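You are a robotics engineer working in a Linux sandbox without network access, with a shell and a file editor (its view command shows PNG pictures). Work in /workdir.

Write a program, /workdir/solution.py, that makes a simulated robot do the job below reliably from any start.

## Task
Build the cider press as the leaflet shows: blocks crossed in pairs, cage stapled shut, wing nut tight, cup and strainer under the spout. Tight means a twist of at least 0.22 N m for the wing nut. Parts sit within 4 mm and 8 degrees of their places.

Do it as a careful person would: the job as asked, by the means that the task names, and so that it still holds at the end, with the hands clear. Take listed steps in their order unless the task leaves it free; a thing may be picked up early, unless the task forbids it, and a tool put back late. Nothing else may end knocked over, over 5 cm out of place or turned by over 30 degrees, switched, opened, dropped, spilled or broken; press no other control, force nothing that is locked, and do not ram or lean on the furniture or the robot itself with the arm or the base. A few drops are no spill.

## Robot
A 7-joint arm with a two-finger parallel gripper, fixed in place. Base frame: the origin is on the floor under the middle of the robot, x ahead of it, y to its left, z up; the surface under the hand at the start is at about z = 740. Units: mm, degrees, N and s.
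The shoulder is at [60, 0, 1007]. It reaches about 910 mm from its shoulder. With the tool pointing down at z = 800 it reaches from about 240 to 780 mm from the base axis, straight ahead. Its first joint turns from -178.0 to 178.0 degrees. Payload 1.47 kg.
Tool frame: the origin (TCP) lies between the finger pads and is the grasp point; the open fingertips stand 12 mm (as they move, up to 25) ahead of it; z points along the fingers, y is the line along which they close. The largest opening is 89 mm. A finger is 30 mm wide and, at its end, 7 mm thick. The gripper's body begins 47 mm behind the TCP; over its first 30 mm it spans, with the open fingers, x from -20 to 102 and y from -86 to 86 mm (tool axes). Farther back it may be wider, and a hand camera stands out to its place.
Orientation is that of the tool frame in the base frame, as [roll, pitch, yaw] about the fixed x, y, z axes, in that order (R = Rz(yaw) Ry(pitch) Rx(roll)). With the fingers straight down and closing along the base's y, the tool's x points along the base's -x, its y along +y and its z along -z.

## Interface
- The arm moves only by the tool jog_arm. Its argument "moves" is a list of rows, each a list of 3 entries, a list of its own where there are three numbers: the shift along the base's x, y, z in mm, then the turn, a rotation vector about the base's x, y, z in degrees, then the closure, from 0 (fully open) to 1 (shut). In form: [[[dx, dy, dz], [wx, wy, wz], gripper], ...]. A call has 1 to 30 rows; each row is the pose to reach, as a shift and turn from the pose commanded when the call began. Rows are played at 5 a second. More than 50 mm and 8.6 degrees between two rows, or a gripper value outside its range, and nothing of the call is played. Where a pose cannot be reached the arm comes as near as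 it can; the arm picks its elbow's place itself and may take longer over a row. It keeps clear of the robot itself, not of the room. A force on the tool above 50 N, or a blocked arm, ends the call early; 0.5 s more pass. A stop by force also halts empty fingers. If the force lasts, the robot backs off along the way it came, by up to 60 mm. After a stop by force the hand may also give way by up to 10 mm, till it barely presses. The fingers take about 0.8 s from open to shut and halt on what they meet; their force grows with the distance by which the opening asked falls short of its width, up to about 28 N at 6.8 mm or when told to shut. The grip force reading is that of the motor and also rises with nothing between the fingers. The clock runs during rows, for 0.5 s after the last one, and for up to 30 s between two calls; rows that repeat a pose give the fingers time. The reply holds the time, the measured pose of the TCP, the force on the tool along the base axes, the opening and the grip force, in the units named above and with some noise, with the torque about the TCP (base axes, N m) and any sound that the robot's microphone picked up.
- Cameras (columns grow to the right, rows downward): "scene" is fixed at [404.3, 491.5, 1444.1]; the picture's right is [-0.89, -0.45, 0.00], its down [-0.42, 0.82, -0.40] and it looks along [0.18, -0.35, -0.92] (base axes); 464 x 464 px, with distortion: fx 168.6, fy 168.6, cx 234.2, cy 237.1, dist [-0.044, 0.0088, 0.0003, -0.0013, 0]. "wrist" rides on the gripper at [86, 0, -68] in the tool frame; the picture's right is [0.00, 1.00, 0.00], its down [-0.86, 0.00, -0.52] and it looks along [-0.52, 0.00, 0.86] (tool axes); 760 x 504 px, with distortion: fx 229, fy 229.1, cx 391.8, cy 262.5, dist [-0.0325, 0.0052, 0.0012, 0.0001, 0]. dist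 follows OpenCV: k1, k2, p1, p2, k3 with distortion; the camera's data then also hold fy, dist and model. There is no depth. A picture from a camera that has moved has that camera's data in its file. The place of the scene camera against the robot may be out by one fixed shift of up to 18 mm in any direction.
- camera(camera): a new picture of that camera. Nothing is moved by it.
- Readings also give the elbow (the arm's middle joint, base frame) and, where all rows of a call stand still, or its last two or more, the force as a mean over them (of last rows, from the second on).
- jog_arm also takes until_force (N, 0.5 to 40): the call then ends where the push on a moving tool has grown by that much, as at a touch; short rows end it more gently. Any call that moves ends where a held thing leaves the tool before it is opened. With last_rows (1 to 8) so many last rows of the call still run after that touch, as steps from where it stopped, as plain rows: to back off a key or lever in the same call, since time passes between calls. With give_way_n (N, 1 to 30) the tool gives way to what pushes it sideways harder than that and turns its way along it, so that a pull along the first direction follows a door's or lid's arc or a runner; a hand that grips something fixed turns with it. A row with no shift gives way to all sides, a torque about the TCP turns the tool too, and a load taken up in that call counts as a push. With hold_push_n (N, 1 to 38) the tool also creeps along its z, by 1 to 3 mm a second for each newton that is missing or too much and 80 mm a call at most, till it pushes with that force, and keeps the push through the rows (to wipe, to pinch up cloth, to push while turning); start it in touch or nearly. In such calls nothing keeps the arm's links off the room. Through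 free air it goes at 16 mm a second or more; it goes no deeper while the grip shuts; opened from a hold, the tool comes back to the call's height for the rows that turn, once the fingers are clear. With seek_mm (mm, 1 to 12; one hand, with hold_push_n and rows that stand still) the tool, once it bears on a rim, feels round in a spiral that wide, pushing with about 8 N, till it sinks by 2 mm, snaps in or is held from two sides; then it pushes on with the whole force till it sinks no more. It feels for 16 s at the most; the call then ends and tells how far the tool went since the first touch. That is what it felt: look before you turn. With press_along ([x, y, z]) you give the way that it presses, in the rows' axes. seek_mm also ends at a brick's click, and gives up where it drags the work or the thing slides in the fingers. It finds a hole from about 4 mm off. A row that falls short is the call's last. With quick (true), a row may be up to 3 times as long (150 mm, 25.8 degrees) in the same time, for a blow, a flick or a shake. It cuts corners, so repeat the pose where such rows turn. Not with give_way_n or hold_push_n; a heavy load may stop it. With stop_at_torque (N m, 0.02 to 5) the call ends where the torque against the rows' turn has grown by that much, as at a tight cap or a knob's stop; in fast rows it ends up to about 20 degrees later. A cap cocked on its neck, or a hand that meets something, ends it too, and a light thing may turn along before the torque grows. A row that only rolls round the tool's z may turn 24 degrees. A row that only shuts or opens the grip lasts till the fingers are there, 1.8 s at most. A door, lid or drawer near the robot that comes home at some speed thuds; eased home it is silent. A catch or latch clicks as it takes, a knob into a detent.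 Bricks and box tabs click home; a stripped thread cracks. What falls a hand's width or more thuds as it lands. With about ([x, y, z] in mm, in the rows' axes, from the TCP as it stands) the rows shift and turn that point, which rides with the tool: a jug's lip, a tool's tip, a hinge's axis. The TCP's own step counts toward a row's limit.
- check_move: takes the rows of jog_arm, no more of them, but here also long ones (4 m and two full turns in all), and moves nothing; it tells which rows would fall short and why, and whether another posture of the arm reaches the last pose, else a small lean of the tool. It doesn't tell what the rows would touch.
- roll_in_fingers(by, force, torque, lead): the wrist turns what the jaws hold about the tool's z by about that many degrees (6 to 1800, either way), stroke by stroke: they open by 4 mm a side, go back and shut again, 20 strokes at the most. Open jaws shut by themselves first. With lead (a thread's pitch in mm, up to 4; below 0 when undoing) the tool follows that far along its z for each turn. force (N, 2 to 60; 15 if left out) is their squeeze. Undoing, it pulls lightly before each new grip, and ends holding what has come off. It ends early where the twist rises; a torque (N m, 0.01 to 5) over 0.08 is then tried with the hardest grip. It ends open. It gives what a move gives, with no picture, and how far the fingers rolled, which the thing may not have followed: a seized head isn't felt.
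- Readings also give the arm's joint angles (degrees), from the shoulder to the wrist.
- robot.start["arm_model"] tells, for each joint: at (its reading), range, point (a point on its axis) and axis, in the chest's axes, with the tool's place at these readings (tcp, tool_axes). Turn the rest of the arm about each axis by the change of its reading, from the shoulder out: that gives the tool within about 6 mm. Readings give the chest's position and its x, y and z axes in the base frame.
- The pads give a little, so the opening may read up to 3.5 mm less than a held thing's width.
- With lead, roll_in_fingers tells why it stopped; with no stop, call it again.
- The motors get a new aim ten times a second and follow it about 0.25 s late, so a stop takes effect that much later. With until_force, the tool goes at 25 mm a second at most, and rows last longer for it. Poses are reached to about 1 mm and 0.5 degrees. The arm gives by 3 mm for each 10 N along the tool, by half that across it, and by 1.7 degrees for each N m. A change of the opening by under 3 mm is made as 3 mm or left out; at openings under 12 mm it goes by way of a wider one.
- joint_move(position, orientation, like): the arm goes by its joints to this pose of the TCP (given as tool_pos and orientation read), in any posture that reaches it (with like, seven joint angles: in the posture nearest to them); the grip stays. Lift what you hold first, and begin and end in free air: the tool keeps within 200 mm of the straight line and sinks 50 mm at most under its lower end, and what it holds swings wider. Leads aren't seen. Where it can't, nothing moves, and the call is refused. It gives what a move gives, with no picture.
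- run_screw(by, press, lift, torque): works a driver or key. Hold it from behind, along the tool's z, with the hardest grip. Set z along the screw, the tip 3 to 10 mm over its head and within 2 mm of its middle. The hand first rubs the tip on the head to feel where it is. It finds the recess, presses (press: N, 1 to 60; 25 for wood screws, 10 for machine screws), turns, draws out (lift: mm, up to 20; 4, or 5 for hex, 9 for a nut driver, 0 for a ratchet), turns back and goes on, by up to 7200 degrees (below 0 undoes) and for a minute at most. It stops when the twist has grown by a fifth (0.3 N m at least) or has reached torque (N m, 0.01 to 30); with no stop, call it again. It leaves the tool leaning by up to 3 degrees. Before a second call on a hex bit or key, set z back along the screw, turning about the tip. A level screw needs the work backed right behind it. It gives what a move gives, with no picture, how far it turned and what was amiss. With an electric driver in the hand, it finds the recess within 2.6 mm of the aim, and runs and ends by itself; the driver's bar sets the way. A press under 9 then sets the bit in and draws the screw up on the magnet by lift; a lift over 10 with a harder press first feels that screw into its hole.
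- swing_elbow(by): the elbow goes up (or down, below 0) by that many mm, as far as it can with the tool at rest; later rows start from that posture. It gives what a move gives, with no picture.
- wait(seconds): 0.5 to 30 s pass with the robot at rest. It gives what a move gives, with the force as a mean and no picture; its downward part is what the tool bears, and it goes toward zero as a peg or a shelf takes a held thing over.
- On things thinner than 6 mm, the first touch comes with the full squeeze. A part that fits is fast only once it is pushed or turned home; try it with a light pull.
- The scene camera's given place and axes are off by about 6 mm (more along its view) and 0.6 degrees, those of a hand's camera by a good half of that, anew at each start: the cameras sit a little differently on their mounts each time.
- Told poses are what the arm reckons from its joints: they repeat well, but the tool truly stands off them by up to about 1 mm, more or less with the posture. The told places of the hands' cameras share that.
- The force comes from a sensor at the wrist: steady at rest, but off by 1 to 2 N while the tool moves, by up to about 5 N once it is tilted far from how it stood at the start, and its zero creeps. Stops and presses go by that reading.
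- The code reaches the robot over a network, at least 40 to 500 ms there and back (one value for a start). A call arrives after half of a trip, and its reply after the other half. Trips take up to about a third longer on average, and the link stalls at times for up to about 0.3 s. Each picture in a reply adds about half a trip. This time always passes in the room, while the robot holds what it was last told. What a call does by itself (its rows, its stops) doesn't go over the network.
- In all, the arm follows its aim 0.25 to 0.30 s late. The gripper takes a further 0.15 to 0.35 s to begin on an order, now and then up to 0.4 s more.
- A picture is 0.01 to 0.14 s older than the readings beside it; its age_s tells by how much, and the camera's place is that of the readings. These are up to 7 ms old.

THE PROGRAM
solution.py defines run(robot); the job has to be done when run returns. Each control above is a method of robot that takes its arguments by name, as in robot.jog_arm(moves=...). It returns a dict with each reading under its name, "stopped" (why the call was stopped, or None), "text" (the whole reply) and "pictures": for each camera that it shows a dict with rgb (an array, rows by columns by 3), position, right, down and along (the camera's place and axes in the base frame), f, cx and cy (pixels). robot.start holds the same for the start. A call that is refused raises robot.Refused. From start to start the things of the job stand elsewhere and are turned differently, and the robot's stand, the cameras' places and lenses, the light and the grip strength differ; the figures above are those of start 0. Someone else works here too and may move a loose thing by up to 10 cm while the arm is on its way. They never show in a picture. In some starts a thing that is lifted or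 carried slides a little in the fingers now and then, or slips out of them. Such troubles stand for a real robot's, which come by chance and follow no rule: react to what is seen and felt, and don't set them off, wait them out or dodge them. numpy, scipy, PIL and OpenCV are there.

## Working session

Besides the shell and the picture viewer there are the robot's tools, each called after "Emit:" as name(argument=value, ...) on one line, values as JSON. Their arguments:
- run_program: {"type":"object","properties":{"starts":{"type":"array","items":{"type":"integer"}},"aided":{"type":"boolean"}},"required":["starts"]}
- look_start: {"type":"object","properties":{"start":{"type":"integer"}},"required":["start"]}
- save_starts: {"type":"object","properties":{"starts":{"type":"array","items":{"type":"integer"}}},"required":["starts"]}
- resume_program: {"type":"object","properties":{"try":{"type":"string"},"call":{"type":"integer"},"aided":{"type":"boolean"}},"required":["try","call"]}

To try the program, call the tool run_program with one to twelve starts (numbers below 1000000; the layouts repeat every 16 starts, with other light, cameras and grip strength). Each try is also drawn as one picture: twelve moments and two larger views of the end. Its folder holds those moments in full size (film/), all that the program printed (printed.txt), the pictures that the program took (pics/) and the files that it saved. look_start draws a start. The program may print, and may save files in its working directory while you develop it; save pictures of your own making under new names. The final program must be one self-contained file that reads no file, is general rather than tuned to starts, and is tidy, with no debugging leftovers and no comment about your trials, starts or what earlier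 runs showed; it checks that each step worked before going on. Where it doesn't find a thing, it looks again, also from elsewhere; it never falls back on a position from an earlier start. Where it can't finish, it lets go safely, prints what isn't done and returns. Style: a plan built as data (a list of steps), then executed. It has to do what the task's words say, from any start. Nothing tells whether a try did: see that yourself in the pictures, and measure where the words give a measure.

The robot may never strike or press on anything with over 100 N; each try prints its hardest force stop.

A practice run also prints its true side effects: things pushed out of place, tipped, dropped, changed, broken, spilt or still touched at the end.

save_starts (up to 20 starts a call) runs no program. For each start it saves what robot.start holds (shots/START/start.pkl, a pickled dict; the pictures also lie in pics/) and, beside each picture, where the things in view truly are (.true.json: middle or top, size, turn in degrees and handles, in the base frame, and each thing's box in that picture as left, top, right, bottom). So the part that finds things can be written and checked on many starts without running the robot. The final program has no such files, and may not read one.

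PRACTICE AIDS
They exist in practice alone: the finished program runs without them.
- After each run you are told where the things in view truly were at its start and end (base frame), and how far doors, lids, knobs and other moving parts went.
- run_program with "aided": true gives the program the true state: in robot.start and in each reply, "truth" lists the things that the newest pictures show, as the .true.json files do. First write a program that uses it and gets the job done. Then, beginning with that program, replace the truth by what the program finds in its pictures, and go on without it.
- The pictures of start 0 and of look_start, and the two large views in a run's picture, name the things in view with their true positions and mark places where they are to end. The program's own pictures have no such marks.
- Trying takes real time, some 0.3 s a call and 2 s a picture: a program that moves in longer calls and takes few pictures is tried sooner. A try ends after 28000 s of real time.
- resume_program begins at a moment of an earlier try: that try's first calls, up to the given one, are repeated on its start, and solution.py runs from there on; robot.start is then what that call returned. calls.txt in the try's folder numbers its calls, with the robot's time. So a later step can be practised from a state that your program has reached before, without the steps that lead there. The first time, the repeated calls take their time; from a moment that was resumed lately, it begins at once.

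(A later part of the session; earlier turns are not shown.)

```bash
cd /workdir && cat src/25_parts.py
```

```text
# ----------------------------------------------------------------- the things
# Each shape stands on z = 0 as it lies on the table. The press's x axis runs from the spindle to the spout.

TABLE = 740.0
TABLE_TOP = np.array([(-660, -230), (740, 470)])    # its corners, in the press's frame
BOARD, FLOOR, SPINDLE_TOP, CUP_X = 16.0, 103.3, 247.4, 131.8
LUG_X, LUG_Y, LUG_TOP = 12.0, 91.0, 86.0
LUGS = [(LUG_X, LUG_Y, LUG_TOP), (LUG_X, -LUG_Y, LUG_TOP)]
REST_TOP = 32.3
LYING = shift(0, 9, 6) @ turn(x=90)     # a staple on its side, from the frame in which its legs point down
LEG = 25.0
NUT_START, NUT_SEAT, PITCH = FLOOR + 129.5, FLOOR + 119.3, 2.0
STANDOFF = 45.0                         # the last look at a thing is from this far above the grip


def press_shape():
    press = Shape().box(-110.3, 173.7, -107, 107, 0, BOARD).drum(98.8, 99, FLOOR, rims=False, sides=False)
    for radius, z in ((98.8, 114.3), (93.6, 114.3), (93.6, FLOOR), (98.8, 99)):
        press.circle(radius, z, first=10, last=350)
    for angle in range(15, 360, 15):
        press.box(93.6, 98.3, -12.6, 12.6, 99, 114.3, turn(z=angle), edges=False)
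    for side in (1, -1):
        press.box(-2, 2, side * 71.3, side * 87.4, FLOOR, 116)
        press.box(98.8, 117.2, side * 11.3, side * 14.7, 99.5, 112.3)
        press.box(-13, 13, -3.5, 3.5, BOARD, BOARD + 8, shift(CUP_X - 11, side * 31.5) @ turn(z=side * 18), edges=False)
    press.box(93.6, 117.2, -11.3, 11.3, 99.5, FLOOR, edges=False)
    press.drum(6.7, FLOOR, SPINDLE_TOP - 5, rims=False).drum(4, SPINDLE_TOP - 5, SPINDLE_TOP, rims=False, sides=False)
    press.circle(4, SPINDLE_TOP).circle(27.1, BOARD, shift(CUP_X)).circle(23.8, BOARD, shift(CUP_X))
    for angle in (60, 180, 300):
        press.drum(6.5, BOARD, 99, turn(z=angle) @ shift(88.7), rims=False)
    return press


def cage_shape():
    cage = Shape()
    for stave in range(8):
        cage.box(70.7, 78.3, -11.15, 11.15, 0, 94, turn(z=(stave - 3.5) * 22.12))
    for z0, z1 in ((14, 30), (70, 86)):
        cage.circle(80.5, z0, first=-84, last=84).circle(80.5, z1, first=-84, last=84)
        for angle in range(-77, 78, 14):
            cage.box(78.3, 80, -9.8, 9.8, z0, z1, turn(z=angle), edges=False)
    for side in (1, -1):
        at = shift(LUG_X, side * LUG_Y)
        cage.drum(7.3, 69, LUG_TOP, at).circle(3.3, LUG_TOP, at)
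    return cage


def moon_shape():
    moon = Shape().box(24.2, 43.4, -42.6, 42.6, 12, 26).prism(arc(65.6, -76, 76, 13), 0, 12, edges=False)
    for side in (1, -1):
        moon.prism([(1, side * 15.5), (1, side * 65.6), (16, side * 63.6), (16, side * 8)], 0, 12, edges=False)
    for z in (0, 12):
        moon.circle(65.6, z, first=-89, last=89).circle(15.5, z, first=-86, last=86)
        moon.path([(1, 15.5, z), (1, 65.6, z)]).path([(1, -15.5, z), (1, -65.6, z)])
    return moon


def nut_shape():
    nut = Shape().drum(14.8, 0, 20).circle(7.6, 20)
    wing = [(13, 2), (21.5, 6.3), (29.7, 20.5), (29.1, 32), (26.8, 35.3), (18.2, 34.1), (13, 20)]
    for angle in (0, 180):
        nut.prism(wing, -3.9, 3.9, turn(z=angle) @ turn(x=90))
    return nut


def staple_shape():
    staple = Shape(gleams=True).rounded_box((17.5, 5.6, 8.4), 2.5, LYING @ shift(z=9))
    for side in (1, -1):
        at = LYING @ shift(side * LUG_X)
        staple.drum(1.9, -19.5, 0, at, rims=False).drum(0.6, -LEG, -19.5, at, rims=False, sides=False)
        staple.rod(*apply(at, [(0, 0, -19.5), (0, 0, -LEG)]), 1.9, 0.5, spacing=1.3)
        staple.path([(-0.3, 0, -LEG), (0.3, 0, -LEG)], at, spacing=0.2)
    return staple


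def cup_shape():
    cup = Shape().drum(27, 0, 54).circle(23.9, 54).circle(27, 43.9).circle(27, 49.5)
    cup.drum(3.5, 14, 41, shift(45.3), rims=False)
    for z in (12.9, 42.8):
        cup.drum(3.5, 27, 43, shift(z=z) @ turn(y=90), rims=False)
    return cup.path([(29, -3.4, 44), (47, -3.4, 44), (48.8, 0, 44), (47, 3.4, 44), (29, 3.4, 44)], spacing=1.5)


def strainer_shape():
    strainer = Shape().circle(29, 17).circle(26.9, 17).circle(29, 7).circle(19.9, 9).circle(15.9, 2)
    for angle in range(0, 360, 20):
        strainer.box(26.9, 28.6, -5, 5, 7, 17, turn(z=angle), edges=False)
        strainer.box(19.9, 28, -4.4, 4.4, 7, 9, turn(z=angle), edges=False)
    return strainer.drum(17, 0, 2, rims=False, sides=False)


def rest_shape():
    rest = Shape().box(-44.8, 44.8, -29.8, 29.8, 0, REST_TOP)
    for x in (-24, 24):
        for y in (-LUG_X, LUG_X):
            rest.circle(3.5, REST_TOP, shift(x, y))
    return rest


def leaflet_shape():
    """The sheet leans back along its x axis; its foot lies along y."""
    leaflet = Shape().prism([(0, 0), (0, 4), (151, 265), (190, 0)], -210, 210, turn(x=90), edges=False)
    for y in (-210, -120, -40, 40, 120, 210):
        leaflet.path([(0, y, 4.5), (136, y, 240)], spacing=8)
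    return leaflet.path([(0, -210, 4), (0, 210, 4)], spacing=8)


@dataclass(eq=False)
class Stance:
    """A way to lie on the table, and the stance to which a thing is turned next on its way back upright."""
    pose: np.ndarray
    period: float
    spots: np.ndarray
    grips: list
    then: "Stance" = None


@dataclass(eq=False)
class Kind:
    """A kind of thing: how many there are, their shape, its turn of symmetry, where it shows which colour, its grips."""
    name: str
    count: int
    shape: Shape
    period: float
    colour: str
    spots: np.ndarray
    grips: list = ()
    heights: tuple = (0.0,)     # above the table, at which it may be found

    def __post_init__(self):
        self.stances = [Stance(self.shape.laid(shift()), self.period, self.spots, self.grips)]

    def may_topple(self, rotation, period, spots, grips, then=None):
        """Adds a stance, with those of the grips at which the hand keeps clear of the thing itself."""
        def fits(grip):
            hand = np.vstack(hand_skin(grip.release))
            return all(clearance(apply(grip.pose, hand - back * UP), [(self.shape, shift())], 1) >= 1 for back in (0, 12))
        grips = [replace(grip, axial=True) for grip in grips if fits(grip)]
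        self.stances.append(Stance(self.shape.laid(rotation), period, spots, grips, then or self.stances[0]))
        return self.stances[-1]

    def stance_at(self, pose):
        return max(self.stances, key=lambda stance: stance.pose[2, :3] @ pose[2, :3])

    def spots_at(self, pose):
        return apply(pose, self.stance_at(pose).spots)


def spots_along(x0, x1, y, z):
    return at_height(np.c_[np.linspace(x0, x1, 9), np.full(9, y)], z)


LEANS, FAR_LEANS, SKEWS = (0, 12, -12, 24, -24, 35, -36, -48), (-36, -48, -56), (25, -25, 42, -42)
PRESS = Kind("press", 1, press_shape(), 360, "red", at_height(arc(50), FLOOR))
LEAFLET = Kind("leaflet", 1, leaflet_shape(), 360, "pale",
               np.array([(x, y, 6 + x * 1.73) for x in range(10, 71, 15) for y in range(-180, 181, 60)]))
WALL = Kind("wall", 1, Shape().box(-900, 900, 480, 600, -50, 900, edges=False), 360, "pale", np.zeros((0, 3)))
CAGE = Kind("cage half", 2, cage_shape(), 360, "wood", at_height(arc(74.5, -77.4, 77.4, 8), 94),
            [grip for gap in (0, 1, -1, 2, -2) for grip in
             pinches(turn(z=22.12 * gap) @ shift(74.8, 0, 70), 24, 11.4, (90, -90), LEANS, cost=2.5 * abs(gap))])
DISC = Kind("drain disc", 1, Shape().drum(67.8, 0, 10).drum(13.8, 10, 24).circle(7.9, 24), 0, "wood",
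            at_height(arc(50), 10), pinches(shift(z=12), 12, 27.6, (0,), (0, 20, -20, 37, 41, -40)))
MOON = Kind("half-moon board", 2, moon_shape(), 360, "wood", at_height(arc(55, -80, 80, 12), 12),
            pinches(shift(33.8, 0, 14), 12, 19.2, (90, -90), LEANS, (0, 14, -14, 24, -24))
            + pinches(shift(33.8, 0, 14), 12, 19.2, (90, -90), FAR_LEANS, skews=SKEWS))
REST = Kind("staple rest", 1, rest_shape(), 180, "wood", spots_along(-35, 35, 0, REST_TOP))
PLATE = Kind("pressure plate", 1, Shape().drum(43.8, 0, 6).drum(15.7, 6, 18).circle(8, 18), 0, "red",
             at_height(arc(32), 6), pinches(shift(z=8), 10, 31.4, (0,), LEANS))
CUP = Kind("cup", 1, cup_shape(), 360, "pale", at_height(arc(25.5), 54),
           pinches(shift(z=32), 22, 54, (0, 180), LEANS)
           + pinches(shift(z=32), 22, 54, (25, -25, 48, -48, 132, -132, 155, -155), LEANS, cost=1)
           + pinches(shift(z=47.5), 6.5, 54, (70, -70, 90, -90, 110, -110), LEANS, cost=4))
BLOCK = Kind("block", 6, Shape().box(-49.7, 49.7, -10.85, 10.85, 0, 20), 180, "wood", spots_along(-42, 42, 0, 20),
             pinches(shift(z=3), 17, 22, (0,), LEANS, (0, 22, -22, 30, -30))
             + pinches(shift(z=3), 17, 22, (0,), FAR_LEANS, skews=SKEWS))
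STRAINER = Kind("strainer", 1, strainer_shape(), 0, "grey", at_height(arc(23), 9),
                pinches(shift(z=4), 13, 58, (0,), LEANS))
WASHER = Kind("washer", 1, Shape().drum(17.6, 0, 5).circle(8.4, 5), 0, "brass", at_height(arc(13), 5),
              pinches(shift(z=-3), 8, 35.2, (0,), LEANS) + pinches(shift(z=1.6), 3.4, 35.2, (0,), LEANS, cost=5),
              (8.2, 0.0))
NUT = Kind("wing nut", 1, nut_shape(), 180, "dark",
           np.vstack([at_height(arc(11, count=9), 20), [(22, 0, 34), (-22, 0, 34)]]),
           pinches(shift(z=3), 17, 29.6, (0,), LEANS) + pinches(shift(z=18.5), 14, 59, (90,), LEANS, cost=2)
           + pinches(shift(z=3), 17, 29.6, (20, -20), FAR_LEANS, cost=3))
STAPLE = Kind("staple", 2, staple_shape(), 360, "brass", spots_along(-13, 13, 0, 12),
              pinches(shift(z=2), 9.5, 35, (90, -90), (0, 10, -10, 20, -20, 35, -35, -45, -50, -55))
              + pinches(shift(z=2), 9.5, 35, (90, -90), FAR_LEANS, skews=(20, -20))
              + pinches(shift(0, 12.7, 2), 9.5, 42.6, (0, 180), (0, 6, -6, 12, -12, 20, -20), cost=6)
              + pinches(LYING @ shift(z=3), 15, 35, (90, -90), (0, 12, -12, -24, -36), (0, 6, -6))
              + pinches(LYING @ shift(z=3), 15, 35, (90, -90), (24,), (0, 6, -6), cost=2)
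              + pinches(LYING @ shift(z=10), 8, 11, (0, 180), (0, -12, -24, -36), cost=8))
KINDS = [PRESS, LEAFLET, CAGE, DISC, MOON, REST, PLATE, CUP, BLOCK, STRAINER, WASHER, NUT, STAPLE]
TINTS = {   # the least and the most redness, yellowness and lightness, against the table's grey
    "red": ((0.55, -0.3, -2.0), (2.5, 0.5, 0.3)),
    "wood": ((0.08, 0.17, -0.9), (0.5, 0.68, 0.7)),
    "brass": ((0.0, 0.55, -0.9), (0.55, 2.5, 1.0)),
    "dark": ((-0.18, -0.18, -3.0), (0.2, 0.2, -0.3)),
    "pale": ((-0.15, -0.15, 0.03), (0.22, 0.22, 2.0)),
    "grey": ((-0.15, -0.15, -0.5), (0.15, 0.15, 1.2)),
}



def add_toppled_stances():
    """A toppled thing is taken with the hand leaning far to one side, and set up with it leaning to the other."""
    leans, on_side = (0, -20, -45, -50, -55, 35), turn(x=90)

    spots = at_height(arc(74.5, -55, 55, 6), 47)
    grips = [grip for side in (1, -1) for grip in
             pinches(turn(z=side * 77.4) @ shift(74.8, 0, 42) @ turn(x=-side * 90) @ shift(z=-8), 19, 9, (90, -90),
                     (0, 20, -20, 38, -38, 48, -48))
             + pinches(turn(z=side * 66.4) @ shift(74.8, 0, 75), 19, 11, (90, -90), (42, -42, -52), cost=1)
             + pinches(turn(z=side * 55.3) @ shift(74.8, 0, 75), 19, 10, (90, -90), (42, -42, -52), cost=2)]
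    on_its_back = CAGE.may_topple(turn(y=90), 360, spots, grips)
    CAGE.may_topple(turn(y=-90), 360, spots, grips)
    CAGE.may_topple(turn(x=180), 360, at_height(spots[:, :2], 0), grips, on_its_back)

    NUT.may_topple(on_side, 360, at_height(arc(8), 10),
                   pinches(shift(0, -12.3, 26) @ inverse(on_side), 10, 58, (90, -90), leans))

    for handle in (-31, 211):
        rotation = on_side @ turn(z=handle)
        CUP.may_topple(rotation, 360, at_height(arc(15), 25),
                       pinches(shift(z=35) @ inverse(rotation) @ shift(z=-8), 14, 54, (90, -90), leans))

    spots = spots_along(-42, 42, 0, 10)
    on_end = BLOCK.may_topple(turn(y=-90), 180, spots, pinches(shift(25, 0, 3), 17, 22, (180,), (-45, -50, -55))
                              + pinches(shift(35, 0, 10) @ turn(y=90), 14, 22, (0,), (0, -20)))
    BLOCK.may_topple(on_side, 180, spots, pinches(shift(25, -8, 10) @ inverse(on_side), 18, 20, (180,), leans), on_end)


add_toppled_stances()


@dataclass(eq=False)
class Thing:
    kind: Kind
    pose: np.ndarray
    sure: bool = True       # the last look at its place showed it there
    built: bool = False
    setbacks: int = 0
    way_out: tuple = ()     # offsets by which it leaves a tight place, the farthest first
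    failed: tuple = ()      # the grips that have gone wrong on it
    fallen: bool = False    # it is missing, and may lie in any stance and on top of others
    haunts: tuple = ()      # where it was last taken from and bound for: poses, each with its way out

    @property
    def body(self):
        return self.kind.shape, self.pose

    @property
    def middle(self):
        return apply(self.pose, self.kind.shape.middle)

    @property
    def stance(self):
        return self.kind.stance_at(self.pose)
```

```bash
cd /workdir && cat src/30_vision.py src/35_scene.py
```

```text
# -------------------------------------------------------------------- vision

SUM = np.ones((1, 3), np.float32)


def told_camera(picture):
    """The pose of a picture's camera as the robot tells it."""
    pose = shift(*picture["position"])
    axes = np.array([picture["right"], picture["down"], picture["along"]], float)
    pose[:3, :3] = Rotation.from_matrix(axes.T).as_matrix()
    return pose


def edge_field(image):
    """How clear the edges at each pixel are (0 to 1), with twice their normal's angle as the phase."""
    dx, dy = (cv2.Sobel(image, -1, *order, scale=0.125) for order in ((1, 0), (0, 1)))
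    square = cv2.transform(dx * dx - dy * dy, SUM) + 2j * cv2.transform(dx * dy, SUM)
    return square / (np.abs(square) + (0.012 * (cv2.transform(image, SUM) + 120)) ** 2)


class View:
    """A picture of the hand's camera, with the tool's pose, the camera's place on it and the jaws' opening."""

    def __init__(self, picture, tool, mount, gap):
        self.rgb = np.ascontiguousarray(picture["rgb"])
        self.smooth = cv2.GaussianBlur(self.rgb.astype(np.float32), (0, 0), 0.6)
        self.tool, self.mount, self.gap = tool, mount, gap
        self.focus = np.array([picture["f"], picture.get("fy", picture["f"])], float)
        self.centre = np.array([picture["cx"], picture["cy"]], float) - 0.5
        self.warp = np.array(picture.get("dist", np.zeros(5)), float)

    @property
    def camera(self):
        return self.tool @ self.mount

    @property
    def eye(self):
        return self.camera[:3, 3]

    @cached_property
    def dulled(self):
        """The same view with all that is as yellow as brass painted flat, so that its gleams give no edges."""
        view, (_, green, blue) = copy(self), np.split(self.smooth, 3, axis=2)
        brass = np.clip(((green - blue) / (green + blue + 25) - 0.1) / 0.3, 0, 1)
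        view.smooth = self.smooth * (1 - brass) ** 2 + brass * np.float32([255, 255, 0])
        vars(view).pop("blurred_edges", None)
        return view

    def suited(self, shape):
        return self.dulled if shape.gleams else self

    @cached_property
    def blurred_edges(self):
        edges = edge_field(self.smooth)
        return cv2.GaussianBlur(np.dstack([edges.real, edges.imag]).astype(np.float32), (0, 0), 2.0)

    def project(self, points):
        """Pixels of points; those behind or far beside the camera land outside the picture."""
        local = apply(inverse(self.camera), points)
        depth = np.maximum(local[..., 2], 1e-3)
        x, y = np.clip(local[..., 0] / depth, -3, 3), np.clip(local[..., 1] / depth, -3, 3)
        k1, k2, p1, p2, k3 = self.warp
        r2 = x * x + y * y
        gain = 1 + r2 * (k1 + r2 * (k2 + r2 * k3))
        bent = [x * gain + 2 * p1 * x * y + p2 * (r2 + 2 * x * x), y * gain + p1 * (r2 + 2 * y * y) + 2 * p2 * x * y]
        return np.stack(bent, -1) * self.focus + self.centre

    def bearings(self, pixels):
        """Unit rays through pixels, in the camera's axes."""
        bent = ((np.asarray(pixels, float) - self.centre) / self.focus).reshape(-1, 1, 2)
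        flat = cv2.undistortPoints(bent, np.eye(3), self.warp).reshape(-1, 2)
        return unit(at_height(flat, 1.0))

    def sample(self, pixels, image=None):
        pixels = pixels.astype(np.float32)
        return cv2.remap(self.smooth if image is None else image, pixels[..., 0], pixels[..., 1], cv2.INTER_LINEAR,
                         borderMode=cv2.BORDER_REPLICATE)

    def in_frame(self, pixels, margin=4):
        return ((pixels >= margin) & (pixels < np.array(self.rgb.shape[1::-1]) - margin)).all(-1)

    def shows(self, points, things=()):
        """Which points lie in the picture, hidden neither by the hand nor by these (shape, pose) things."""
        free = self.in_frame(self.project(points))
        for shape, pose, grow in [(hand_shape(self.gap), self.tool, 1.2)] + [(*thing, -0.35) for thing in things]:
            if free.any():
                back = inverse(pose)
                free[free] = ~shape.hides(apply(back, self.eye), apply(back, points[free]), grow)
        return free

    def tint(self, points):
        """Redness, yellowness and lightness at these points, against the grey of the table round about."""
        around = at_height(np.vstack([arc(radius) for radius in range(40, 241, 40)]) + points[:, :2].mean(0), TABLE)
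        spots, table = (np.log(self.sample(self.project(where)[None])[0] + 5) for where in (points, around))
        table = table[np.argsort(np.ptp(table, axis=1) + ~self.shows(around))[:len(table) // 3]]
        red, green, blue = np.median(spots, 0) - np.median(table, 0)
        return np.array([red - green, green - blue, green])

    def across(self, points, ways):
        """Pixels of edge points, and unit steps in the picture across their edges."""
        pixels = self.project(points)
        along = unit(self.project(points + 0.1 * ways) - pixels)
        return pixels, along[..., ::-1] * (-1, 1)

    def steepness(self, pixels, normals, reach):
        """Offsets across each edge, the colour's slope at them, and the brightness round about."""
        offsets = np.arange(-reach - 1.0, reach + 1.01, 0.5)
        line = pixels[:, None] + offsets[:, None] * normals[:, None]
        along = np.c_[normals[:, 1], -normals[:, 0]][:, None]
        colours = (self.sample(line - along) + self.sample(line) + self.sample(line + along)) / 3
        slope = np.linalg.norm(colours[:, 2:] - colours[:, :-2], axis=2)
        return offsets[1:-1], slope, colours.mean((1, 2))[:, None] + 40.0

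    def nearest_edges(self, pixels, normals, reach):
        """For each point: how far across lies the likeliest edge of the picture, and how clear that is (0 to 1)."""
        offsets, slope, light = self.steepness(pixels, normals, reach)
        before, here, after = slope[:, :-2], slope[:, 1:-1], slope[:, 2:]
        clear = np.where((here >= before) & (here > after), np.clip((here - 2.5) / light / 0.1, 0, 1), 0.0)
        merit = clear * (here / light) ** 0.25 * np.exp(-(offsets[1:-1] / (0.6 * reach + 0.4)) ** 2)
        best = np.arange(len(pixels)), merit.argmax(1)
        fine = 0.25 * (before - after)[best] / np.minimum((before + after - 2 * here)[best], -1e-6)
        return offsets[1:-1][best[1]] + np.clip(fine, -0.25, 0.25), clear[best]


def visible_edges(shape, pose, view, others):
    """The edge points of a shape that a view shows, and their directions, in the shape's axes."""
    points, ways = shape.edges(apply(inverse(pose), view.eye))
    placed = apply(pose, points)
    end_on = np.abs((unit(placed - view.eye) * (ways @ pose[:3, :3].T)).sum(1)) > 0.97
    keep = view.shows(placed, [(shape, pose), *others]) & ~end_on
    return points[keep], ways[keep]


def misfit(view, pose, edges, reach):
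    """For placed edge points: the pixels that each moves per mm, that it is off, and how clear its edge is."""
    points, ways = apply(pose, edges[0]), edges[1] @ pose[:3, :3].T
    pixels, normals = view.across(points, ways)
    rates = np.stack([((view.project(points + 0.1 * axis) - pixels) * normals).sum(1) / 0.1 for axis in np.eye(3)], 1)
    return (points, rates, *view.nearest_edges(pixels, normals, reach))


def leverage(points, rates, frame):
    """The pixels that points move per mm along, and per degree about, the axes of a frame."""
    return np.c_[rates @ frame[:3, :3], np.radians(np.cross(points - frame[:3, 3], rates)) @ frame[:3, :3]]


def borne_out(misses, clear):
    return np.minimum(2 * clear, 1) * (np.abs(misses) < 0.9)


def best_step(equations, strayed, leeway, reach):
    """The step that best explains the misses, with outliers played down, and the share of edges borne out."""
    rows, misses, clear = (np.concatenate(part) for part in zip(*equations))
    stiffness, step = 1.0 / np.maximum(leeway, 1e-3) ** 2, np.zeros(len(leeway))
    for _ in range(4):
        trust = 0.5 * clear / (1 + ((misses - rows @ step) / (0.3 * reach)) ** 2)
        step = np.linalg.solve(rows.T * trust @ rows + np.diag(stiffness), rows.T * trust @ misses - stiffness * strayed)
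    return step, borne_out(misses, clear).mean()


def fit(shape, guess, views, leeway, others=(), reaches=(6, 4, 3, 2, 2, 1.5, 1.5), frame=None):
    """Fits a shape's edges to pictures. Gives the pose and the share of its edges that the pictures bear out.

    leeway: how far the guess may be off along (mm) and about (degrees) the axes of a frame, or the base's at its middle.
    """
    frame = shift(*apply(guess, shape.middle)) if frame is None else frame
    pose, strayed, views = guess, np.zeros(6), [view.suited(shape) for view in views]
    for count, reach in enumerate(reaches):
        if count % 3 == 0:
            seen = [visible_edges(shape, pose, view, others) for view in views]
        misfits = [misfit(view, pose, edges, reach) for view, edges in zip(views, seen) if len(edges[0]) >= 8]
        if not misfits:
            return guess, 0.0
        equations = [(leverage(points, rates, frame), misses, clear) for points, rates, misses, clear in misfits]
        step, support = best_step(equations, strayed, np.array(leeway, float), reach)
        strayed += step
        pose = frame @ shift(*strayed[:3]) @ turn(*strayed[3:]) @ inverse(frame) @ guess
    return pose, support


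def weakest_support(shape, pose, view, others, axes):
    """The share of edges borne out among those that hold a shape against the shift, along some axes, for which it is least."""
    edges = visible_edges(shape, pose, view, others)
    if len(edges[0]) < 8:
        return 0.0
    _, rates, misses, clear = misfit(view.suited(shape), pose, edges, 1.5)
    rates = rates @ axes
    return linalg.eigvalsh(rates.T * borne_out(misses, clear) @ rates, rates.T @ rates + 1e-6 * np.eye(axes.shape[1]))[0]


def likeliest(shape, guess, view, moves, others, doubts=0.0):
    """The few unlike moves (poses that act on the guess) after which a shape's edges meet most edges of a picture."""
    points, ways = (part[::len(part) // 120 + 1] for part in visible_edges(shape, guess, view, others))
    if len(points) < 8:
        return []
    turns = (moves @ guess)[:, :3, :3].transpose(0, 2, 1)
    placed = points @ turns + (moves @ guess)[:, None, :3, 3]
    pixels, normals = view.across(placed, ways @ turns)
    edges = view.sample(pixels, view.suited(shape).blurred_edges) @ [1, -1j]
    chosen = []
    for index in np.argsort(doubts - (edges * (normals @ [1, 1j]) ** 2).real.mean(1))[:100]:
        if all(np.linalg.norm(placed[index] - placed[other], axis=1).max() > 6 for other in chosen):
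            chosen.append(index)
    return moves[chosen[:4]]


def locate(shape, guess, view, leeway, others, period, lead=0.08):
    """Fits a shape to a close view near a guess, or farther off if that leads by so much. Gives its pose and support."""
    def fit_from(start):
        pose, support = fit(shape, start, [view], leeway, others)
        return pose, (support + 2 * weakest_support(shape, pose, view, others, np.eye(3, 2))) / 3

    near = fit_from(guess)
    if near[1] > 0.8 - lead:
        return near
    span, spins = np.arange(-21, 22, 3), np.outer(range(-48, 49, 6) if period else [0], UP)
    moves = moves_about(apply(guess, shape.middle), product(span, span, [0]), spins)
    far = [fit_from(move @ guess) for move in likeliest(shape, guess, view, moves, others)]
    return max([found for found in far if found[1] > near[1] + lead], key=lambda found: found[1], default=near)


def locate_held(shape, guess, point, view, others):
    """Fits a shape that the pads hold at a point. Gives its pose, and whether it has slid from the guess.

    One view tells little along its line of sight, so the guess holds unless a slide clearly changes the picture.
    """
    closing = view.tool[:3, 1]
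    across = unit(np.cross(closing, apply(guess, point) - view.eye))
    axes = np.eye(4)
    axes[:3, :3] = np.c_[across, closing, np.cross(across, closing)]

    def fit_from(start, depth):
        pose, support = fit(shape, start, [view], (2, 0.7, depth, 1.5, 3 * depth, 1.5), others, (4, 3, 2, 1.5, 1.5),
                            shift(*apply(start, point)) @ axes)
        return pose, (support + 3 * weakest_support(shape, pose, view, others, across[:, None])) / 4

    def shows_slide(pose):
        return np.abs((apply(pose, shape.corners) - apply(near, shape.corners)) @ across).max() > 2.5

    near, support = fit_from(guess, 0.5)
    if support > 0.5 or len(visible_edges(shape, guess, view, others)[0]) < 25:
        return near, False
    down = unit(closing * closing[2] - UP)
    slides, spins = np.array(list(product(np.arange(-6, 21, 2), (-3, 0, 3)))), np.arange(-40, 41, 4)
    moves = moves_about(apply(guess, point), slides @ [down, np.cross(down, closing)], np.outer(spins, closing))
    doubts = (((slides / (100, 20)) ** 2).sum(1)[:, None] + (spins / 100) ** 2).ravel()
    far = [fit_from(move @ guess, 1.0) for move in likeliest(shape, guess, view, moves, others, doubts)]
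    far = [(pose, merit) for pose, merit in far if merit > max(support + 0.2, 0.55) and shows_slide(pose)]
    return (max(far, key=lambda found: found[1])[0], True) if far else (near, False)


def moves_about(point, shifts, spins):
    """All pairs of a shift and a turn about a point, as poses."""
    turns = np.array([shift(*point) @ turn(*spin) @ shift(*-point) for spin in spins])
    return (np.array([shift(*by) for by in shifts])[:, None] @ turns).reshape(-1, 4, 4)


def calibrate(shape, guess, views, others=()):
    """Fits a fixed thing together with the camera's place on the hand. Gives its pose, that place and the support."""
    leeway = np.array([20, 20, 0.2, 0.05, 0.05, 3, 3, 3, 8, 0.6, 0.6, 0.6])
    pose, mount, strayed = guess, views[0].mount, np.zeros(12)
    for count, reach in enumerate((10, 8, 6, 4, 3, 2, 2, 1.5, 1.5, 1.5)):
        if count % 3 == 0:
            seen = [visible_edges(shape, pose, view, others) for view in views]
        equations = []
        for view, edges in zip(views, seen):
            if len(edges[0]) >= 8:
                points, rates, misses, clear = misfit(view, pose, edges, reach)
                rows = np.c_[leverage(points, rates, shift(*pose[:3, 3])), -leverage(points, rates, view.camera)]
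                equations.append((rows, misses, clear))
        step, support = best_step(equations, strayed, leeway, reach)
        strayed += step
        pose, mount = moved(pose, step[:3], step[3:6]), mount @ shift(*step[6:9]) @ turn(*step[9:])
        for view in views:
            view.mount = mount
    return pose, mount, support


class Chart:
    """A patch of the table on which the edges of several pictures are laid together, height by height."""
    CELL, COARSE = 2.0, 8

    def __init__(self, frame, half_sizes, views, others):
        self.frame, self.views, self.others, self.layers = frame, views, others, {}
        self.counts = [fft.next_fast_len(int(half / self.CELL / self.COARSE * 2) + 1) for half in half_sizes]
        self.size = tuple(self.COARSE * count for count in self.counts)
        cells = np.meshgrid(*((np.arange(count) + 0.5) * self.COARSE - 0.5 for count in self.counts))
        self.grid = self.place_of(np.stack(cells, -1).reshape(-1, 2))

    def place_of(self, cells):
        return apply(self.frame, at_height((cells - np.array(self.size) / 2) * self.CELL, 0))

    def spread(self, values):
        return cv2.resize(values.reshape(*self.counts[::-1], -1).astype(np.float32), self.size)

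    def layer(self, height):
        """The spectrum of the edges' doubled directions at a height above the table."""
        if height not in self.layers:
            points, total, weights = self.grid + height * UP, 0.0, 0.02
            for view in self.views:
                trust = view.shows(points, self.others) * (400 / np.linalg.norm(points - view.eye, axis=1)) ** 4
                if trust.any():
                    trust = self.spread(np.minimum(trust, 3))
                    total = total + trust * edge_field(view.sample(self.spread(view.project(points))))
                    weights = weights + trust
            self.layers[height] = fft.fft2(np.zeros(self.size[::-1], np.complex64) + total / weights)
        return self.layers[height]

    def matches(self, shape, period, lying, level_count):
        """The spots and headings, best first, at which the outline from above of a shape lying so meets most edges."""
        eye = shape.middle + 900 * lying[2, :3]
        points, ways = shape.edges(eye)
        keep = (np.abs(ways @ lying[2, :3]) < 0.3) & ~shape.hides(eye, points)
        points, ways = apply(lying, points[keep]), ways[keep] @ lying[:3, :3].T
        heights = np.round(points[:, 2] / 4) * 4
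        levels, members = np.unique(heights, return_counts=True)
        levels = levels[np.argsort(-members)[:level_count]]
        best, yaws = np.full(self.size[::-1], -1, np.float32), np.zeros(self.size[::-1], np.float32)
        for yaw in np.linspace(0, period, int(np.radians(period) * shape.radius / 5) + 1, endpoint=False):
            spectrum = 0
            for level in levels:
                cells = np.round(apply(turn(z=yaw), points[heights == level])[:, 1::-1] / self.CELL).astype(int)
                normals = 1j * (ways[heights == level] @ [1, 1j, 0]) * np.exp(1j * np.radians(yaw))
                pattern = np.zeros(self.size[::-1], np.complex64)
                np.add.at(pattern, tuple((cells % self.size[::-1]).T), normals ** 2)
                spectrum = spectrum + self.layer(level) * fft.fft2(pattern).conj()
            score = fft.ifft2(spectrum).real / np.isin(heights, levels).sum()
            yaws[score > best] = yaw
            best = np.maximum(best, score)
        rows, columns = np.nonzero((best == cv2.dilate(best, np.ones((13, 13)))) & (best > 0.33))
        for index in np.argsort(-best[rows, columns])[:150]:
            row, column = rows[index], columns[index]
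            place = self.place_of(np.array([[column, row]]))[0]
            yield shift(*place) @ turn(z=yaw_of(self.frame) + yaws[row, column]), best[row, column]


class Scene:
    """What is known of the things on the table."""

    def __init__(self):
        self.things, self.frame = [], None

    def on_table(self, points, margin=0.0):
        """Which points lie over the table, that far inside its edges."""
        local = apply(inverse(self.frame), points)[..., :2]
        return ((local > TABLE_TOP[0] + margin) & (local < TABLE_TOP[1] - margin)).all(-1)

    def of(self, kind):
        return [thing for thing in self.things if thing.kind is kind]

    def bodies(self, but=None):
        return [thing.body for thing in self.things if thing is not but]

    def screens(self, but=None):
        """The bodies that are tall enough to hide others."""
        return [thing.body for thing in self.things if thing is not but and thing.sure and thing.kind is not WALL
                and (thing.built or thing.kind.shape.half[2] > 25)]

    def best_views(self, kind, pose, views, but=None):
        """The three nearest views that show most of a thing."""
        spots, screens = kind.spots_at(pose), self.screens(but)
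        views = sorted(views, key=lambda view: np.linalg.norm(view.eye - pose[:3, 3]))
        return [view for view in views if view.shows(spots, screens).mean() > 0.6][:3]

    def may_be(self, kind, pose, fallen=False):
        """Whether such a thing could be there: on the table and clear of the others; only a fallen one may lie on them."""
        if kind is PRESS:
            return True
        spots, bodies = kind.spots_at(pose), [thing.body for thing in self.things if thing.sure]
        if kind is LEAFLET and not (self.on_table(pose[:3, 3], 60) and pose[:3, 0] @ self.frame[:3, 1] > 0):
            return False
        if not fallen:
            spots = np.vstack([spots, at_height(spots[:, :2], TABLE + 4)])
        return self.on_table(pose[:3, 3]) and np.median([clearance(part, bodies) for part in (
            spots[:, None] if fallen else [spots])]) > 0.5

    def try_guess(self, kind, guess, views, fallen):
        """How well the views show such a thing near a guess, and at what pose; 0 where the colour is wrong."""
        views = self.best_views(kind, guess, views) if self.may_be(kind, guess, fallen) else []
        if not views:
            return 0.0, guess
        tint = np.median([view.tint(kind.spots_at(guess)) for view in views], 0)
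        if (tint < TINTS[kind.colour][0]).any() or (tint > TINTS[kind.colour][1]).any():
            return 0.0, guess
        pose, support = fit(kind.shape, guess, views, (5, 5, 0.5, 0.1, 0.1, 5), self.screens(), (4, 3, 2, 2, 1.5))
        if fallen and support < 0.75:
            tilted, share = fit(kind.shape, guess, views, (6, 6, 8, 8, 8, 6), self.screens(), (6, 5, 4, 3, 3, 2, 2, 1.5))
            if share - 0.06 > support and apply(tilted, kind.shape.corners)[:, 2].min() > TABLE - 4:
                return share - 0.06, tilted
        return support, pose

    def candidates(self, kind, lying, chart, least, fallen):
        """The poses at which a chart's pictures may show such a thing lying so, each with its merit."""
        stance = kind.stance_at(lying)
        for spot, score in chart.matches(kind.shape, stance.period, lying, 5 if stance.then else 2):
            guesses = [spot @ turn(z=angle) @ lying for angle in ((0, 180) if stance.period > 180 else (0,))]
            support, pose = max((self.try_guess(kind, guess, chart.views, fallen) for guess in guesses), key=itemgetter(0))
            if support + score / 2 > least:
                yield support + score / 2, pose

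    def search(self, views, frame, half_sizes, kinds=KINDS, least=0.8):
        """Looks in a patch of the table for the things whose places aren't known; for fallen ones only in several views."""
        for kind in kinds:
            wanted = kind.count - sum(thing.sure for thing in self.of(kind))
            fallen = any(thing.fallen for thing in self.of(kind))
            if wanted <= 0 or (fallen and len(views) < 2):
                continue
            chart, found = Chart(frame, half_sizes, views, self.screens()), []
            toppled = [stance.pose for stance in kind.stances[1:] if fallen]
            for lying in [shift(z=height) for height in kind.heights] + toppled:
                found += islice(self.candidates(kind, lying, chart, least, fallen), wanted + (3 if fallen else 8))
            for guess, _ in (haunt for thing in self.of(kind) if thing.fallen for haunt in thing.haunts):
                support, pose = self.try_guess(kind, guess, views, True)
                found += [(support + 0.3, pose)] if support + 0.3 > least else []
            for _, pose in sorted(found, key=itemgetter(0), reverse=True):
                if wanted and self.may_be(kind, pose, fallen):
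                    self.enter(kind, pose)
                    wanted -= 1

    def enter(self, kind, pose):
        """Notes a thing that was found: the nearest that had gone missing, or a new one."""
        missing = [thing for thing in self.of(kind) if not thing.sure]
        if missing:
            thing = min(missing, key=lambda thing: apart(thing.pose, pose)[0])
            thing.pose, thing.sure, thing.fallen = pose, True, False
            thing.way_out = next((way_out for haunt, way_out in thing.haunts if apart(haunt, pose)[0] < 6), ())
        else:
            self.things.append(Thing(kind, pose))

    def update(self, view, centre):
        """Checks the loose things round a place against a new picture, and finds those that have been moved."""
        for thing in self.things:
            loose = not (thing.built or thing.fallen) and np.linalg.norm(thing.middle - centre) < 300
            if loose and self.best_views(thing.kind, thing.pose, [view], thing):
                shape, screens = thing.kind.shape, self.screens(thing)
                pose, support = fit(shape, thing.pose, [view], (3, 3, 0.3, 0.1, 0.1, 3), screens, (3, 2, 1.5))
                support = (2 * support + weakest_support(shape, pose, view, screens, np.eye(3, 2))) / 3
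                thing.sure = support > (0.5 if thing.sure else 0.65)
                if thing.sure:
                    thing.pose = pose
        self.search([view], shift(*centre[:2], TABLE), (300, 300), KINDS[2:])
```

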